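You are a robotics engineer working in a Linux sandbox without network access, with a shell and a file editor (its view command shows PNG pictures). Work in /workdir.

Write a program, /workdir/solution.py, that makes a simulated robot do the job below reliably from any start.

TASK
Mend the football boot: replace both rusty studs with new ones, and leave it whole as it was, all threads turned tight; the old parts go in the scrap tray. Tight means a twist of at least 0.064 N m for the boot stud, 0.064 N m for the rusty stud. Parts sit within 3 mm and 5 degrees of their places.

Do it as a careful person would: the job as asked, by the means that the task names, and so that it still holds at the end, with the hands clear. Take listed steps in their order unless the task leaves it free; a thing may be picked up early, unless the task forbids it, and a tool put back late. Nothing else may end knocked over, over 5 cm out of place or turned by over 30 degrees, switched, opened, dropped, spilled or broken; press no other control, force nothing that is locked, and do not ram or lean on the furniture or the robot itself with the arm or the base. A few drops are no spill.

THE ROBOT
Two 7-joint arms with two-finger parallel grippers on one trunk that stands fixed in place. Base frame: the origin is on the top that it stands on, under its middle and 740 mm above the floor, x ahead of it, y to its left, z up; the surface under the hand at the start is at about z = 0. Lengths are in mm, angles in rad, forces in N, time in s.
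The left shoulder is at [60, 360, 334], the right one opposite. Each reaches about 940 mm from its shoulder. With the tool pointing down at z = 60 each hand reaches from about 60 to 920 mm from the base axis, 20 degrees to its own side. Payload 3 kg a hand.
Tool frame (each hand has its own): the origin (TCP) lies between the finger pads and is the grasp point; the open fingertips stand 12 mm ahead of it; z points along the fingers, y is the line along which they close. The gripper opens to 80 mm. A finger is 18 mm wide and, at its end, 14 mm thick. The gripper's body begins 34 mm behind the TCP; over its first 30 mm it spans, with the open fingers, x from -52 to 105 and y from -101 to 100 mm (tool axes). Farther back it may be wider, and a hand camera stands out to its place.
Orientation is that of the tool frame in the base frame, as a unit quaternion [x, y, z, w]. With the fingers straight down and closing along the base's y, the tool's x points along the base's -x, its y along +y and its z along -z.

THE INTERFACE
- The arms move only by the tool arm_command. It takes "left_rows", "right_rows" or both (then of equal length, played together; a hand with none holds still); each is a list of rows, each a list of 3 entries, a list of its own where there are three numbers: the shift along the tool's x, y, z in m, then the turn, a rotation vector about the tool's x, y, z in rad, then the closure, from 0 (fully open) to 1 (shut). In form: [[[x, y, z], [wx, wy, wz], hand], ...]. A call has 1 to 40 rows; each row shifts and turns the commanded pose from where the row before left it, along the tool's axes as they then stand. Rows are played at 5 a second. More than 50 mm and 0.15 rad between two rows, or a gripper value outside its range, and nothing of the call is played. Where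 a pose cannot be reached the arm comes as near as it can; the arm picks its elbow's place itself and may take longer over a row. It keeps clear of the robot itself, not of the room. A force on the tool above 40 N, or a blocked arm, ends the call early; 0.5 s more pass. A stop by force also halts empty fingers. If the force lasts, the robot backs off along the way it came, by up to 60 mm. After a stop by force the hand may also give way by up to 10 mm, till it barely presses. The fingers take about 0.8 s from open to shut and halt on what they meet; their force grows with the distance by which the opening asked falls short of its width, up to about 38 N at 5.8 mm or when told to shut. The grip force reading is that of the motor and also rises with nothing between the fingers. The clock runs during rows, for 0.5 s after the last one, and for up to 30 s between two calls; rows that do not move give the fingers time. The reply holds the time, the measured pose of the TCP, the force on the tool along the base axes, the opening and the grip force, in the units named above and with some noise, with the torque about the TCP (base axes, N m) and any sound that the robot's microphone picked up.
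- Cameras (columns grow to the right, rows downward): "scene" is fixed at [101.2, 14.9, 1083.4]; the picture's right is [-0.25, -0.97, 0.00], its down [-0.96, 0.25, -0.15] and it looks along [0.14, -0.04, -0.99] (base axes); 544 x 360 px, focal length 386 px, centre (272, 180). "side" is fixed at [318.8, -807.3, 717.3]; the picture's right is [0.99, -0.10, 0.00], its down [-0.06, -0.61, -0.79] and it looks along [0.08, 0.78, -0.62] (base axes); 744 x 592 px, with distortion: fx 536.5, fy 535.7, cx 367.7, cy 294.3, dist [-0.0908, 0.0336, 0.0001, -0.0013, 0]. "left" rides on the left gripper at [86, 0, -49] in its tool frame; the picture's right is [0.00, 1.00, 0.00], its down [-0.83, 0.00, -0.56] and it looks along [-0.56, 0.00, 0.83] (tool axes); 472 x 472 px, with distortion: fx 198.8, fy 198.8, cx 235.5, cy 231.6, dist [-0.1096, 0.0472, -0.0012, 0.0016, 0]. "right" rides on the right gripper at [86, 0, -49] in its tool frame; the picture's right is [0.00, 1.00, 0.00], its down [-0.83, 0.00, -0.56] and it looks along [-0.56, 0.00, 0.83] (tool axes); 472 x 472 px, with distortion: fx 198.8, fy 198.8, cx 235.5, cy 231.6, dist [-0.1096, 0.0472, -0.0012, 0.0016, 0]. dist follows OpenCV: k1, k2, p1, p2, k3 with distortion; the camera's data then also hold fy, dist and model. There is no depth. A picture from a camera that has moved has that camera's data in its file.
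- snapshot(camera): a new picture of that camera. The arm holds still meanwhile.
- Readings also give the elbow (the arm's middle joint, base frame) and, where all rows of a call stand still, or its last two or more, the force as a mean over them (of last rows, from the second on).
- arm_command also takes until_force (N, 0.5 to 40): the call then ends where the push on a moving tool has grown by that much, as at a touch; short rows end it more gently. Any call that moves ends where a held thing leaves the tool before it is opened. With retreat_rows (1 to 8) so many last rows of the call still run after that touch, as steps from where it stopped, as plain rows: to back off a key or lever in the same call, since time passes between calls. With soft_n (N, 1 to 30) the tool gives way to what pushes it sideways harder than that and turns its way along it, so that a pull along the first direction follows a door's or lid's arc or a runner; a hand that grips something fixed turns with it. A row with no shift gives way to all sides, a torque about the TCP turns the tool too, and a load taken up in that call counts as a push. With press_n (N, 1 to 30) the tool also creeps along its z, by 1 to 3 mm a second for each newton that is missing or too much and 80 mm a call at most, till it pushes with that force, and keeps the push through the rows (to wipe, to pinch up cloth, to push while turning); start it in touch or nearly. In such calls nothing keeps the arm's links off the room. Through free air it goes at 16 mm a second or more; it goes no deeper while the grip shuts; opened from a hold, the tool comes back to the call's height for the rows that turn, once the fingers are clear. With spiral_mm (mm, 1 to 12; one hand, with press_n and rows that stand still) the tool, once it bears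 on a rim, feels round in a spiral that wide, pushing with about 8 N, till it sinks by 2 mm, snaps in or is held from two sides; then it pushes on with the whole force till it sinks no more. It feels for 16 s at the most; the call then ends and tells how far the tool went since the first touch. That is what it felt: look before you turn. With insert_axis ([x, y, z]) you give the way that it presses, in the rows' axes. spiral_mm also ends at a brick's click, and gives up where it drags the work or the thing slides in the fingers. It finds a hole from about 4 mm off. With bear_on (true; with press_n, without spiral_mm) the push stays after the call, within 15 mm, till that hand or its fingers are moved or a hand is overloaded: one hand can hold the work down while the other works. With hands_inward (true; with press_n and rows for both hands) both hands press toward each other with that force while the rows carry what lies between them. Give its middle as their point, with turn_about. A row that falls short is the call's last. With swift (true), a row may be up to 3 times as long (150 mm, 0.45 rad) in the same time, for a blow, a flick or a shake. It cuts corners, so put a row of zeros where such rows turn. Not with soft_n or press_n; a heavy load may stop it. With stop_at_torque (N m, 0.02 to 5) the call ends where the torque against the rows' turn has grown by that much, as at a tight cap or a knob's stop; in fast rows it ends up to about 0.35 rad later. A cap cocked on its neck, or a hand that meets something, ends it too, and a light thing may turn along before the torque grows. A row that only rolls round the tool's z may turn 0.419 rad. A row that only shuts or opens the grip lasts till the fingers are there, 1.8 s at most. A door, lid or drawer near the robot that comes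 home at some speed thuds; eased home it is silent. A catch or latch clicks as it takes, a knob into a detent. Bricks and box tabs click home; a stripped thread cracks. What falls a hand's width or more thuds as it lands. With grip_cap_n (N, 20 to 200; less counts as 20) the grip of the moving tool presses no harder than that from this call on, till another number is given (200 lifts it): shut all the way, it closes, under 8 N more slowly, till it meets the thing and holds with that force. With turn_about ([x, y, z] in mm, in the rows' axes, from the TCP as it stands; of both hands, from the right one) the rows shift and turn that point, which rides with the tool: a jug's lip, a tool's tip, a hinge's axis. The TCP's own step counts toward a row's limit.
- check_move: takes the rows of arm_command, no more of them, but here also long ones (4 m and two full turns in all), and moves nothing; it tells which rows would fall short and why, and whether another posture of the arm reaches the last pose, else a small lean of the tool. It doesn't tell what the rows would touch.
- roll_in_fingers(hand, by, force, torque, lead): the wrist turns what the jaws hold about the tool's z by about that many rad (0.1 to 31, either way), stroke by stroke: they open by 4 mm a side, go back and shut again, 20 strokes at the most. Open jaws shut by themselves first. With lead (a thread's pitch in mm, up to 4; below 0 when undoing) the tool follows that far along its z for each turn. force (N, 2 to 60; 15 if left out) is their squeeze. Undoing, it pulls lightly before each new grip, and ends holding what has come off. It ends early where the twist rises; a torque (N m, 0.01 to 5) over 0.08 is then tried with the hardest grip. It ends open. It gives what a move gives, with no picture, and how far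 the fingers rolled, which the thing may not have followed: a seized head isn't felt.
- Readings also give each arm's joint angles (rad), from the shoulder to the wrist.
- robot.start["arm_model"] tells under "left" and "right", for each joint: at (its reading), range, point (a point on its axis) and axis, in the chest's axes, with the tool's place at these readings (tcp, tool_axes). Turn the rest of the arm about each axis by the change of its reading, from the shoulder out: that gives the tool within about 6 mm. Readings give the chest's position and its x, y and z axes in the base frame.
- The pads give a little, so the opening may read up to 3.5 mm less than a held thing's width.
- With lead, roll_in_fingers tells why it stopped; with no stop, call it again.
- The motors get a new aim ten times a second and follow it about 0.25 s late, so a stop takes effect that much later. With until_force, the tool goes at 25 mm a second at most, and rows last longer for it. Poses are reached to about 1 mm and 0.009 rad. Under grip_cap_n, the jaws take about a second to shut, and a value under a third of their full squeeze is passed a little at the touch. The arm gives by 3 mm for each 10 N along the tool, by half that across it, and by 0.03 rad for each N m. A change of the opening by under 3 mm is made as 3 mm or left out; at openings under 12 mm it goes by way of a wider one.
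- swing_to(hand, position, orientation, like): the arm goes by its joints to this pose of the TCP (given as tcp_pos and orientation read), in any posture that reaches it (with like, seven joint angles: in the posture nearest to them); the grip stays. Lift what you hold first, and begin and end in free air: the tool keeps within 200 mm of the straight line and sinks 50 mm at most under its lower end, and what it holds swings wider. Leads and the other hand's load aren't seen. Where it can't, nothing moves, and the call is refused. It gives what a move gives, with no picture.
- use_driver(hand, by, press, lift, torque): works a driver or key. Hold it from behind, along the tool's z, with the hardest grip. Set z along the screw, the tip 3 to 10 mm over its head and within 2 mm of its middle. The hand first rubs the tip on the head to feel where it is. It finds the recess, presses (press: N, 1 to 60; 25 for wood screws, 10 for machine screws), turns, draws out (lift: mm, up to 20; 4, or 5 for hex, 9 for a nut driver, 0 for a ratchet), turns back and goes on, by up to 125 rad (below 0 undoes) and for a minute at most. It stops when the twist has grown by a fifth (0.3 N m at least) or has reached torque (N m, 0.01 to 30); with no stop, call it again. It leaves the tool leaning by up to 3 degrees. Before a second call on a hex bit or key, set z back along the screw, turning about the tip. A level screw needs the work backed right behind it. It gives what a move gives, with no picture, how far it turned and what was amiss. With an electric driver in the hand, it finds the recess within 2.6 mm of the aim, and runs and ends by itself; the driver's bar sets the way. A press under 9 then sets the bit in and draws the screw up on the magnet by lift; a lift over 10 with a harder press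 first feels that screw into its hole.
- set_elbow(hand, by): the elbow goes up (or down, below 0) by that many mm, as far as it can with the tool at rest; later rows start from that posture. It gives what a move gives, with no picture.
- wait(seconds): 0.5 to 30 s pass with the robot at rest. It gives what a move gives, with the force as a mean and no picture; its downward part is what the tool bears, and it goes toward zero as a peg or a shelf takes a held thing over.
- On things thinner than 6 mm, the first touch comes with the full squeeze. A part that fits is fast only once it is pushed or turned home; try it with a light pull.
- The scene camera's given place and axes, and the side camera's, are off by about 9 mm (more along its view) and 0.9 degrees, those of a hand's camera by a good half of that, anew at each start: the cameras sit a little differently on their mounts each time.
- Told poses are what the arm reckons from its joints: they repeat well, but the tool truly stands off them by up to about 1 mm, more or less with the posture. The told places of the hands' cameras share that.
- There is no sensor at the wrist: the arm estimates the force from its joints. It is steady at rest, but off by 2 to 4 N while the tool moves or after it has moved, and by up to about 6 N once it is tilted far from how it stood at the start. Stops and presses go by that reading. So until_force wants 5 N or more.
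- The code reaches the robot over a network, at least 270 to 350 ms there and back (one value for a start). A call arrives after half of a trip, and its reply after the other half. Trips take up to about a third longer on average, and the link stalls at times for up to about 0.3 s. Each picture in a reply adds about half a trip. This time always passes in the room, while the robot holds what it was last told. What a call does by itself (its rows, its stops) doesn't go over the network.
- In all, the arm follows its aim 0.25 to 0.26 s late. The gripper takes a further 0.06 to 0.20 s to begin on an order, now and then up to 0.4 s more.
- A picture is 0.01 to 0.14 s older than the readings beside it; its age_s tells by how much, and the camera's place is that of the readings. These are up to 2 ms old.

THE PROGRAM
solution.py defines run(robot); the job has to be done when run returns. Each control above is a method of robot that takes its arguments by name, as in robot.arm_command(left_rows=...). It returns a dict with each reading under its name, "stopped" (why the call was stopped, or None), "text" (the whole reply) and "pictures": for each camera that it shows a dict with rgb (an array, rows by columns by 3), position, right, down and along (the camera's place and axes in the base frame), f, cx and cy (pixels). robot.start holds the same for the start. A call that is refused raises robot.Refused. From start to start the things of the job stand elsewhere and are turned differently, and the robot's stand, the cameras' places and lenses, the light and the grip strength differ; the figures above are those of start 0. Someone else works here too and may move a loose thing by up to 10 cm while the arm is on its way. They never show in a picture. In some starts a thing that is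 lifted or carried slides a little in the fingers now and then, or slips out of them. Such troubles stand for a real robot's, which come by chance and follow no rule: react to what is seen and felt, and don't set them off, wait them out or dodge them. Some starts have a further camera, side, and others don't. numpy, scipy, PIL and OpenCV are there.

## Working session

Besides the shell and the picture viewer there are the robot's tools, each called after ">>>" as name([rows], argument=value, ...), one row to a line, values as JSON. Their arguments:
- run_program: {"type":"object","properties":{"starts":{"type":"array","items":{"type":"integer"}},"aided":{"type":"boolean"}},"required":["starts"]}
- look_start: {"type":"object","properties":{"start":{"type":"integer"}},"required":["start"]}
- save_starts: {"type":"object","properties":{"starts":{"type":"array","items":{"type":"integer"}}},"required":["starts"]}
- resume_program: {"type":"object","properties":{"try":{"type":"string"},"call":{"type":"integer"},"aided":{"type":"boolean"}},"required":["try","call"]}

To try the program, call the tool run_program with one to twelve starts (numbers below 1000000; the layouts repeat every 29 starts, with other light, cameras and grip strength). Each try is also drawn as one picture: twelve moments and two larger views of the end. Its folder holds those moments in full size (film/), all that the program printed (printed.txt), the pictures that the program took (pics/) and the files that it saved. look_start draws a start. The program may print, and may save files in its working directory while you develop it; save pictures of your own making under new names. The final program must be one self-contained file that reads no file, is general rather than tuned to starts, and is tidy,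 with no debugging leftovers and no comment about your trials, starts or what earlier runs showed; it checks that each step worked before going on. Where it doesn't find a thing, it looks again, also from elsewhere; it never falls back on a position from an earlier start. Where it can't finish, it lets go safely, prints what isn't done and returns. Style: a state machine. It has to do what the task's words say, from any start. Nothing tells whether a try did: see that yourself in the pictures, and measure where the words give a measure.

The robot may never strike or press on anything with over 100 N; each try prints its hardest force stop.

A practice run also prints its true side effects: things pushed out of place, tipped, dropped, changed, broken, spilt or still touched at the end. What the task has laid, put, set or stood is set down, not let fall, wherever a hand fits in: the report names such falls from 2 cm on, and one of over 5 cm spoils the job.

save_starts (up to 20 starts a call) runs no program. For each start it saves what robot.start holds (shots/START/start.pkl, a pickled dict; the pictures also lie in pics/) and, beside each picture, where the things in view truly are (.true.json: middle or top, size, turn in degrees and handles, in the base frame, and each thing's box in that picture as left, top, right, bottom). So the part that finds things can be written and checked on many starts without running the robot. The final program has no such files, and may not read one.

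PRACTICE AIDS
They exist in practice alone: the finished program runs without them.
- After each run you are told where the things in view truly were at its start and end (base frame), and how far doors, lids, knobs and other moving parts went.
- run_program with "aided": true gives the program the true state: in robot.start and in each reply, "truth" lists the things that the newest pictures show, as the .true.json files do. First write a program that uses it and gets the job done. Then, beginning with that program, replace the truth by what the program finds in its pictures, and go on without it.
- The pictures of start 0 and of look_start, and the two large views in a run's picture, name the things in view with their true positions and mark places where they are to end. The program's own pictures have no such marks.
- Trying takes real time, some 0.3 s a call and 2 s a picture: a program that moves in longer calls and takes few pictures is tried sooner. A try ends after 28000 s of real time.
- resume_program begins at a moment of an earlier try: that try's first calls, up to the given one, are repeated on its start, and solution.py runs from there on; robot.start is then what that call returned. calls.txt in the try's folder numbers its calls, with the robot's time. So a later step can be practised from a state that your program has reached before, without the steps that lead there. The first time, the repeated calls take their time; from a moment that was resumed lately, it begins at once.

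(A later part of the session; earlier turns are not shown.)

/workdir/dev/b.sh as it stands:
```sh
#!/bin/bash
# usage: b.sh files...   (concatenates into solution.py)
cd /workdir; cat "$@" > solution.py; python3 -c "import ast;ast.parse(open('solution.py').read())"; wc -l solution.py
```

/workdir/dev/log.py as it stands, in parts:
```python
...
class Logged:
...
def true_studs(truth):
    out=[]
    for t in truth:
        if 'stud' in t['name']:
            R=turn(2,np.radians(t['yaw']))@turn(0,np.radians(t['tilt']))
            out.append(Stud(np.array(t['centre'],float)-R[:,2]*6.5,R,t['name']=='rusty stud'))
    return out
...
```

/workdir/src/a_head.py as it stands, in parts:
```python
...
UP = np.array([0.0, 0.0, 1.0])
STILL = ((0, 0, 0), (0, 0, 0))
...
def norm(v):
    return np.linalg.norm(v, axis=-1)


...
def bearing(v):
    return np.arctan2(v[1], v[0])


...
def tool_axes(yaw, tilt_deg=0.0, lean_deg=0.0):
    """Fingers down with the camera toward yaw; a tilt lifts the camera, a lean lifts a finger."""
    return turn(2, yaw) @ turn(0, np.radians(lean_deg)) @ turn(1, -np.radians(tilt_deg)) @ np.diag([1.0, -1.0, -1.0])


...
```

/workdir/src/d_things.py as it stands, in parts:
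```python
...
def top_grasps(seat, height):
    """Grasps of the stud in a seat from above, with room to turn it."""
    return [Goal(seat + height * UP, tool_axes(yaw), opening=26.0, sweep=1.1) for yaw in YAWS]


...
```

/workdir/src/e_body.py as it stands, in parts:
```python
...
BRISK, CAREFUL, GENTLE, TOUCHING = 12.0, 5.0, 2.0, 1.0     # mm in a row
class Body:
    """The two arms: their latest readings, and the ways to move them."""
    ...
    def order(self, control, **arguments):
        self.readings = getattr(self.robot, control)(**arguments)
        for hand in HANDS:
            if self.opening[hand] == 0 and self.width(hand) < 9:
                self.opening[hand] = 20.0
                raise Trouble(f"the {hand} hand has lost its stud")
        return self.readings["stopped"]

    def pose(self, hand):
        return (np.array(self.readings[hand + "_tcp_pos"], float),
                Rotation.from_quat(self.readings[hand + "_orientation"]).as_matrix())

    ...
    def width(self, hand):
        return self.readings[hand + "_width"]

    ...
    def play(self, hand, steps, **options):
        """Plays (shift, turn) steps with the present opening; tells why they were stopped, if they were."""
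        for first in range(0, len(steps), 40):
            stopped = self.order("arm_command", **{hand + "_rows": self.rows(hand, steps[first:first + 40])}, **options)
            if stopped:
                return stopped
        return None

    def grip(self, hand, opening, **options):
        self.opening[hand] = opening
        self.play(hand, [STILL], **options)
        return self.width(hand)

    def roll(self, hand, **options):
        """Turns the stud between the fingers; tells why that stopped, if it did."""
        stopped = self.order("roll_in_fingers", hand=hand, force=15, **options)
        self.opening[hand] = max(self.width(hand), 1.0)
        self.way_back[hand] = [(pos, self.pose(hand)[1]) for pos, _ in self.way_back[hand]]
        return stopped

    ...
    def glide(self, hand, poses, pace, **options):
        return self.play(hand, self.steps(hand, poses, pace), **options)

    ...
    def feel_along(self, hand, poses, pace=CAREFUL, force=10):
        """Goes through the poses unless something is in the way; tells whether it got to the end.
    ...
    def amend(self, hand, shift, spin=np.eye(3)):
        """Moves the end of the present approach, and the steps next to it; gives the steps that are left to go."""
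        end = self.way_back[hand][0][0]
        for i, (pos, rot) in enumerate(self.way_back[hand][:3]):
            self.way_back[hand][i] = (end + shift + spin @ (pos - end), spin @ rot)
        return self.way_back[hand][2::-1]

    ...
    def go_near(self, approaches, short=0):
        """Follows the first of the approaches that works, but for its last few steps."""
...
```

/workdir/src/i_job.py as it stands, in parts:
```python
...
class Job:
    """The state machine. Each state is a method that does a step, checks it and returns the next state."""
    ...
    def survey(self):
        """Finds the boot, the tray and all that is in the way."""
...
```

View /workdir/tmp/o.png

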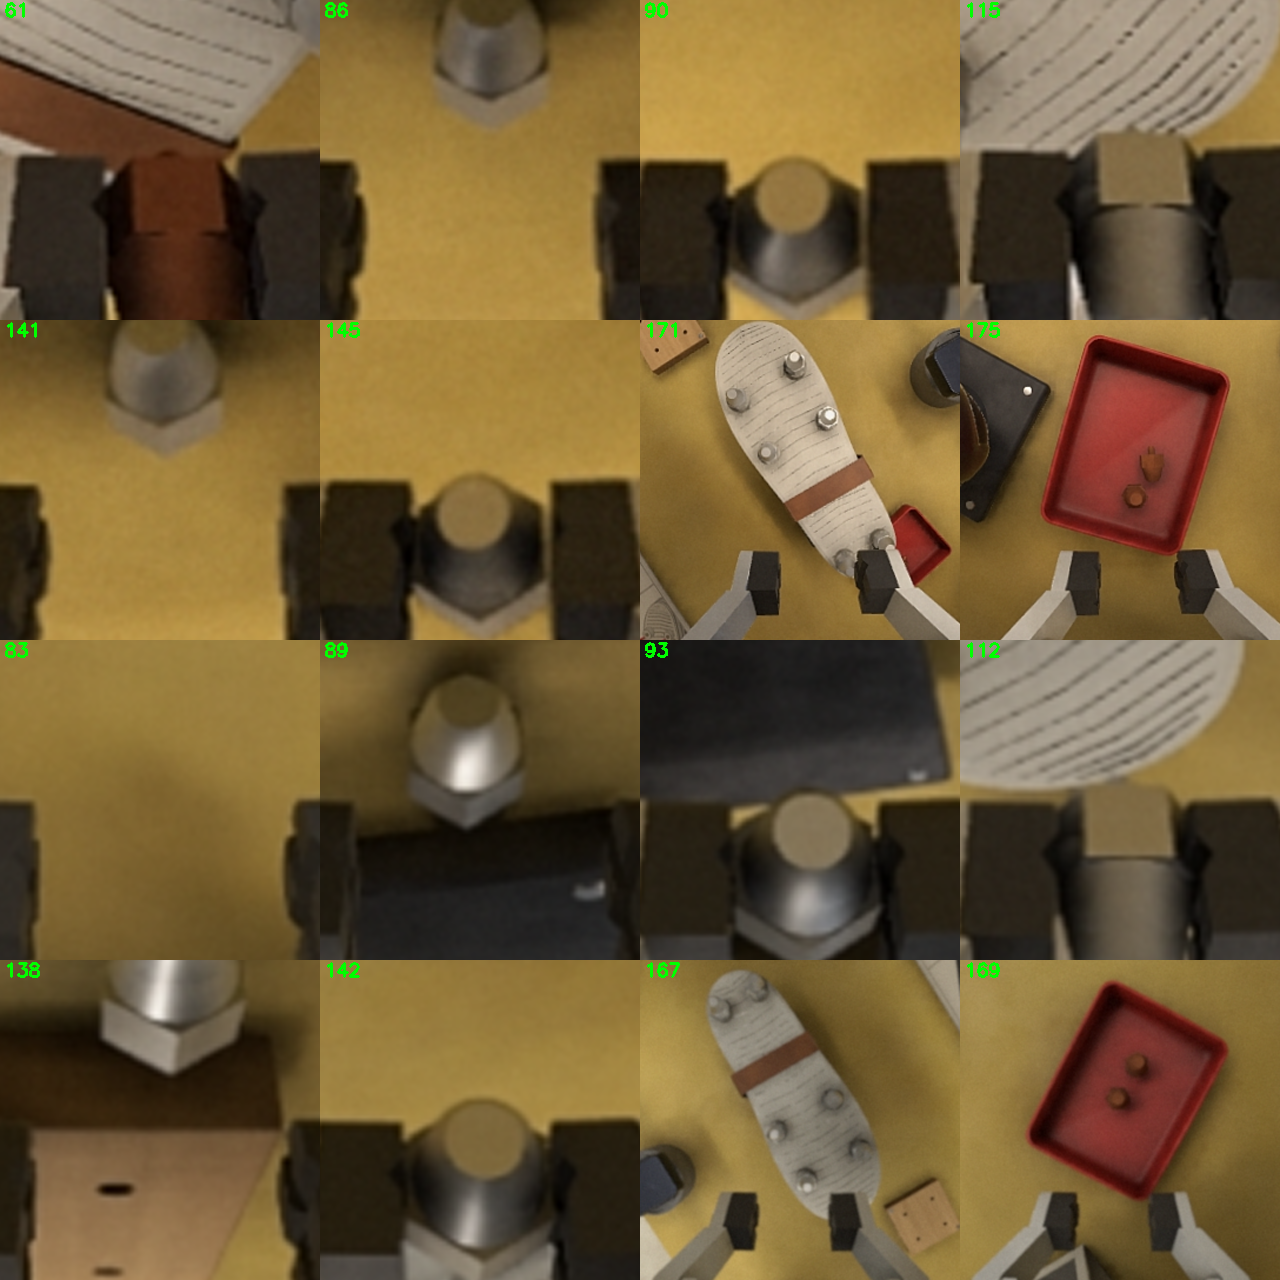

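```bash
cd /workdir; cat > dev/p3.py <<'E'

def run(robot):
    robot=Logged(robot); b=Body(robot); h='left'
    def yaw(p):
        robot.snapshot(camera=h); return [t['yaw'] for t in robot.truth if norm(np.array(t.get('centre',[0,0,0]))-p)<12]
    def tz(): return round(b.readings[h+'_torque'][2],3)
    rot=b.pose(h)[1]
    for name,p in (('mine',np.array([276.3,-74,143.2])),('orig',np.array([276.3,-18,143.2]))):
        b.grip(h,26); b.glide(h,[(p+60*UP,rot)],BRISK); b.feel_along(h,[(p+13.5*UP,rot)],GENTLE,8)
        if name=='orig':
            print('roll',b.roll(h,by=3,lead=0.8,torque=0.07),b.readings['fingers rolled'],yaw(p))
        b.grip(h,0); b.order('wait',seconds=1); print(name,'w',b.width(h),'tz',tz(),yaw(p))
        for sgn,n in ((1,7),(-1,16)):
            out=[]
            for i in range(n):
                b.play(h,[((0,0,0),(0,0,0.02*sgn)),STILL,STILL,STILL]); out.append((tz(),*yaw(p)))
                if abs(tz())>0.17: break
            print(' ',sgn,out)
        b.grip(h,26); b.glide(h,[(b.pose(h)[0]+46*UP,rot)],CAREFUL)
    b.grip(h,26)
    try:
        r=robot.roll_in_fingers(hand=h,by=4,lead=0.8,force=15,torque=0.14); print(r['stopped'],r['fingers rolled'],r['strokes'],r['left_width'],r['text'][-300:])
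    except robot.Refused as e: print('refused',e)
E
dev/b.sh src/[a-y]_*.py dev/log.py dev/p3.py
```

```text
1595 solution.py
```

>>> resume_program(try="029_start47", call=164, aided=true)

```text
start 47: the program ran to its end; ended at 1100 s after 30 calls; force stops 0; side effects: none; picture: runs/030_start47/film.png
truly, at the start (base frame, mm): boot stud middle [266.0, 108.0, 150.0], turned -90.0 degrees; boot stud middle [348.0, -48.0, 8.0], turned 74.0 degrees; boot stud middle [276.0, -18.0, 150.0], turned -90.0 degrees; boot stud middle [215.0, -18.0, 150.0], turned -90.0 degrees; boot stud middle [360.0, -196.0, 8.0], turned -180.0 degrees; boot stud middle [216.0, -74.0, 150.0], turned -90.0 degrees; rusty stud middle [226.0, 108.0, 150.0], turned -90.0 degrees; rusty stud middle [276.0, -74.0, 150.0], turned -90.0 degrees; scrap top [413.0, 308.0, 4.0], turned -58.0 degrees; leaflet middle [616.0, 12.0, 133.0], turned -86.0 degrees; scrap tray middle [413.0, 308.0, 14.0], turned -58.0 degrees
truly, at the end (base frame, mm): boot stud middle [266.0, 108.0, 150.0], turned -90.0 degrees; boot stud middle [226.0, 108.0, 150.0], turned -32.0 degrees; boot stud middle [276.0, -18.0, 150.0], turned -89.0 degrees; boot stud middle [215.0, -18.0, 150.0], turned -90.0 degrees; boot stud middle [276.0, -74.0, 150.0], turned -75.0 degrees; boot stud middle [216.0, -74.0, 150.0], turned -90.0 degrees; rusty stud middle [399.0, 326.0, 17.0], turned -180.0 degrees; rusty stud middle [414.0, 302.0, 17.0], turned 30.0 degrees; scrap top [413.0, 309.0, 4.0], turned -58.0 degrees; leaflet middle [616.0, 12.0, 133.0], turned -86.0 degrees; scrap tray middle [413.0, 309.0, 14.0], turned -58.0 degrees
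mine w 15.0 tz 0.22 [-75.0]
  1 [(0.34, -75.0)]
  -1 [(0.29, -75.0)]
roll the twist at the wrist rose to the torque asked for 0.209 [-90.0]
orig w 15.0 tz 0.28 [-90.0]
  1 [(0.29, -90.0)]
  -1 [(0.08, -90.0), (0.22, -89.0)]
the jaws are shut, and hold nothing 0.0 0 0.0 _grasp_force: 0.1
right_joint angles: [0.007, -0.297, -0.005, 1.644, -0.003, 1.604, -0.777]
right_elbow: [46.9, -361.0, 660.0]
chest position: [0.2, 0.2, 334.1]
chest axes: [[1.0, 0.0, 0.0], [0.0, 1.0, 0.0], [0.0, 0.0, 1.0]]
fingers rolled: 0.0
strokes: 0
stopped: the jaws are shut, and hold nothing
```

```bash
cd /workdir; cat > dev/p3.py <<'E'

def run(robot):
    robot=Logged(robot); b=Body(robot); h='left'
    def yaw(p):
        robot.snapshot(camera=h); return [t['yaw'] for t in robot.truth if norm(np.array(t.get('centre',[0,0,0]))-p)<12][0]
    def tz(): return round(b.readings[h+'_torque'][2],3)
    for name,p in (('mine',np.array([276.3,-74,143.2])),('orig',np.array([276.3,-18,143.2]))):
        rot=b.pose(h)[1]; y0=yaw(p)
        a=np.degrees(bearing(rot[:,0])); a=a+((y0-a+30)%60-30); rot=tool_axes(np.radians(a))
        b.grip(h,26); b.glide(h,[(p+60*UP,rot)],BRISK); b.feel_along(h,[(p+13.5*UP,rot)],GENTLE,8)
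        b.order('wait',seconds=1); print(name,'free tz',tz(),'hand yaw',a)
        b.grip(h,0); b.order('wait',seconds=1); print(name,'w',b.width(h),'tz',tz(),yaw(p))
        out=[]
        for i in range(30):
            b.play(h,[((0,0,0),(0,0,-0.01)),STILL,STILL,STILL]); y=yaw(p); out.append((tz(),y))
            if abs(y-y0)>5: break
        print(' ',out)
        b.grip(h,26); b.glide(h,[(b.pose(h)[0]+46*UP,rot)],CAREFUL)
E
dev/b.sh src/[a-y]_*.py dev/log.py dev/p3.py
```

```text
1590 solution.py
```

>>> resume_program(try="029_start47", call=164, aided=true)

```text
start 47: the program ran to its end; ended at 1130 s after 66 calls; force stops 0; side effects: none; picture: runs/031_start47/film.png
truly, at the start (base frame, mm): boot stud middle [266.0, 108.0, 150.0], turned -90.0 degrees; boot stud middle [348.0, -48.0, 8.0], turned 74.0 degrees; boot stud middle [276.0, -18.0, 150.0], turned -90.0 degrees; boot stud middle [215.0, -18.0, 150.0], turned -90.0 degrees; boot stud middle [360.0, -196.0, 8.0], turned -180.0 degrees; boot stud middle [216.0, -74.0, 150.0], turned -90.0 degrees; rusty stud middle [226.0, 108.0, 150.0], turned -90.0 degrees; rusty stud middle [276.0, -74.0, 150.0], turned -90.0 degrees; scrap top [413.0, 308.0, 4.0], turned -58.0 degrees; leaflet middle [616.0, 12.0, 133.0], turned -86.0 degrees; scrap tray middle [413.0, 308.0, 14.0], turned -58.0 degrees
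truly, at the end (base frame, mm): boot stud middle [276.0, -18.0, 150.0], turned -84.0 degrees; boot stud middle [215.0, -18.0, 150.0], turned -90.0 degrees; boot stud middle [276.0, -74.0, 150.0], turned -69.0 degrees; boot stud middle [216.0, -74.0, 150.0], turned -90.0 degrees; rusty stud middle [399.0, 326.0, 17.0], turned -180.0 degrees; rusty stud middle [414.0, 302.0, 17.0], turned 30.0 degrees; scrap top [413.0, 309.0, 4.0], turned -58.0 degrees; leaflet middle [616.0, 12.0, 133.0], turned -86.0 degrees; scrap tray middle [413.0, 309.0, 14.0], turned -58.0 degrees
mine free tz 0.08 hand yaw 45.00000000000001
mine w 14.7 tz 0.22 -75.0
  [(0.01, -75.0), (0.09, -74.0), (0.1, -74.0), (0.06, -73.0), (0.04, -73.0), (0.0, -72.0), (-0.02, -72.0), (-0.04, -71.0), (0.05, -71.0), (0.04, -70.0), (0.03, -70.0), (0.21, -69.0)]
orig free tz 0.09 hand yaw 29.999999999999993
orig w 15.0 tz 0.16 -90.0
  [(0.16, -90.0), (0.15, -89.0), (0.04, -89.0), (0.04, -88.0), (-0.01, -88.0), (0.01, -87.0), (0.18, -87.0), (0.15, -86.0), (0.18, -86.0), (0.15, -85.0), (0.17, -84.0)]
```

```bash
cd /workdir; cat > dev/p3.py <<'E'

def run(robot):
    robot=Logged(robot); job=Job(robot); job.survey(); b=job.body
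    def yaw(p):
        robot.snapshot(camera=h); return [t['yaw'] for t in robot.truth if norm(np.array(t.get('centre',[0,0,0]))-p)<12]
    for k,T in ((1,(0.05,0.08,0.1,0.12,0.14,0.14,0.17,0.2,0.25,0.3,0.4,0.55,0.8)),(2,(0.14,0.14,0.14)),(3,(0.11,0.11,0.14)),(4,(0.14,0.14))):
        seat=job.seats[k]
        if seat.stud!='good': continue
        h,goal=job.go_near(top_grasps(seat.pos,13.5),[seat],short=2)
        p=[s for s in true_studs(robot.truth) if norm(s.pos-seat.pos)<8]
        b.feel_along(h,b.amend(h,(p[0].pos-seat.pos)*[1,1,0] if p else 0*UP),GENTLE,8)
        out=[yaw(seat.pos)]
        for t in T:
            s=b.roll(h,by=2,lead=0.8,torque=t); r=b.readings
            out.append((t,r['fingers rolled'],yaw(seat.pos),(s or '')[-25:] if 'torque asked' not in (s or '') else '',r.get('sound') or ('CRACK' if 'crack' in r['text'] else '')))
            if 'crack' in r['text']: break
        print(k,h,out)
E
dev/b.sh src/[a-y]_*.py dev/log.py dev/p3.py
```

```text
1589 solution.py
```

>>> run_program(starts=[47], aided=true)

```text
start 47: the program ran to its end; ended at 433 s after 92 calls; force stops 0; side effects: none; picture: runs/032_start47/film.png
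truly, at the start (base frame, mm): boot stud middle [266.0, 108.0, 150.0], turned -90.0 degrees; boot stud middle [348.0, -48.0, 8.0], turned 74.0 degrees; boot stud middle [276.0, -18.0, 150.0], turned -90.0 degrees; boot stud middle [215.0, -18.0, 150.0], turned -90.0 degrees; boot stud middle [360.0, -196.0, 8.0], turned -180.0 degrees; boot stud middle [216.0, -74.0, 150.0], turned -90.0 degrees; rusty stud middle [226.0, 108.0, 150.0], turned -90.0 degrees; rusty stud middle [276.0, -74.0, 150.0], turned -90.0 degrees; scrap top [413.0, 308.0, 4.0], turned -58.0 degrees; leaflet middle [616.0, 12.0, 133.0], turned -86.0 degrees; scrap tray middle [413.0, 308.0, 14.0], turned -58.0 degrees
truly, at the end (base frame, mm): boot stud middle [266.0, 108.0, 150.0], turned -90.0 degrees; boot stud middle [348.0, -48.0, 8.0], turned 74.0 degrees; boot stud middle [276.0, -18.0, 150.0], turned -90.0 degrees; boot stud middle [215.0, -18.0, 150.0], turned -90.0 degrees; boot stud middle [360.0, -196.0, 8.0], turned -180.0 degrees; boot stud middle [216.0, -74.0, 150.0], turned -90.0 degrees; rusty stud middle [226.0, 108.0, 150.0], turned -90.0 degrees; rusty stud middle [276.0, -74.0, 150.0], turned -90.0 degrees; scrap top [413.0, 308.0, 4.0], turned -58.0 degrees; scrap tray middle [413.0, 308.0, 14.0], turned -58.0 degrees; leaflet middle [616.0, 12.0, 133.0], turned -86.0 degrees
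1 left [[-90.0], (0.05, 0.0, [-90.0], '', ''), (0.08, 0.0, [-90.0], '', ''), (0.1, 0.0, [-90.0], '', ''), (0.12, 0.035, [-90.0], '', ''), (0.14, 0.035, [-90.0], '', ''), (0.14, 0.0, [-90.0], '', ''), (0.17, 0.035, [-89.0], '', ''), (0.2, 1.047, [-90.0], '', ''), (0.25, 1.047, [-90.0], '', ''), (0.3, 0.698, [-90.0], '', ''), (0.4, 0.82, [-90.0], '', ''), (0.55, 2.007, [-90.0], '', ''), (0.8, 2.007, [-90.0], '', '')]
2 right [[-90.0], (0.14, 1.047, [-89.0], '', ''), (0.14, 0.035, [-90.0], '', ''), (0.14, 0.0, [-90.0], '', '')]
3 left [[-90.0], (0.11, 0.017, [-90.0], '', ''), (0.11, 0.0, [-90.0], '', ''), (0.14, 0.017, [-90.0], '', '')]
4 right [[-90.0], (0.14, 1.047, [-89.0], '', ''), (0.14, 0.017, [-90.0], '', '')]
```

```bash
cd /workdir; cat > dev/p3.py <<'E'

def run(robot):
    robot=Logged(robot); b=Body(robot); h='left'
    def yaw(p):
        robot.snapshot(camera=h); return [t['yaw'] for t in robot.truth if norm(np.array(t.get('centre',[0,0,0]))-p)<12][0]
    for name,p in (('mine',np.array([276.3,-74,143.2])),('orig',np.array([276.3,-18,143.2]))):
        rot=b.pose(h)[1]; y0=yaw(p)
        a=np.degrees(bearing(rot[:,0])); a=a+((y0-a+30)%60-30); rot=tool_axes(np.radians(a))
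        b.grip(h,26); b.glide(h,[(p+60*UP,rot)],BRISK); b.feel_along(h,[(p+13.5*UP,rot)],GENTLE,8)
        out=[y0]
        for f in (2,3,4,5,6,8,10,13,16):
            r=robot.roll_in_fingers(hand=h,by=-1.05,force=f); y=yaw(p); out.append((f,r['fingers rolled'],y,r['stopped']))
            if abs(y-y0)>5: break
        b.readings=r; print(name,out)
        b.grip(h,26); b.glide(h,[(b.pose(h)[0]+46*UP,b.pose(h)[1])],CAREFUL)
E
dev/b.sh src/[a-y]_*.py dev/log.py dev/p3.py
```

```text
1587 solution.py
```

>>> resume_program(try="029_start47", call=164, aided=true)

```text
start 47: the program ran to its end; ended at 1079 s after 16 calls; force stops 0; side effects: none; picture: runs/033_start47/film.png
truly, at the start (base frame, mm): boot stud middle [266.0, 108.0, 150.0], turned -90.0 degrees; boot stud middle [348.0, -48.0, 8.0], turned 74.0 degrees; boot stud middle [276.0, -18.0, 150.0], turned -90.0 degrees; boot stud middle [215.0, -18.0, 150.0], turned -90.0 degrees; boot stud middle [360.0, -196.0, 8.0], turned -180.0 degrees; boot stud middle [216.0, -74.0, 150.0], turned -90.0 degrees; rusty stud middle [226.0, 108.0, 150.0], turned -90.0 degrees; rusty stud middle [276.0, -74.0, 150.0], turned -90.0 degrees; scrap top [413.0, 308.0, 4.0], turned -58.0 degrees; leaflet middle [616.0, 12.0, 133.0], turned -86.0 degrees; scrap tray middle [413.0, 308.0, 14.0], turned -58.0 degrees
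truly, at the end (base frame, mm): boot stud middle [276.0, -18.0, 150.0], turned -30.0 degrees; boot stud middle [215.0, -18.0, 150.0], turned -90.0 degrees; boot stud middle [276.0, -74.0, 150.0], turned -15.0 degrees; boot stud middle [216.0, -74.0, 150.0], turned -90.0 degrees; rusty stud middle [399.0, 326.0, 17.0], turned -180.0 degrees; rusty stud middle [414.0, 302.0, 17.0], turned 30.0 degrees; scrap top [413.0, 309.0, 4.0], turned -58.0 degrees; leaflet middle [616.0, 12.0, 133.0], turned -86.0 degrees; scrap tray middle [413.0, 309.0, 14.0], turned -58.0 degrees
mine [-75.0, (2, -1.047, -15.0, None)]
orig [-90.0, (2, -1.047, -30.0, None)]
```

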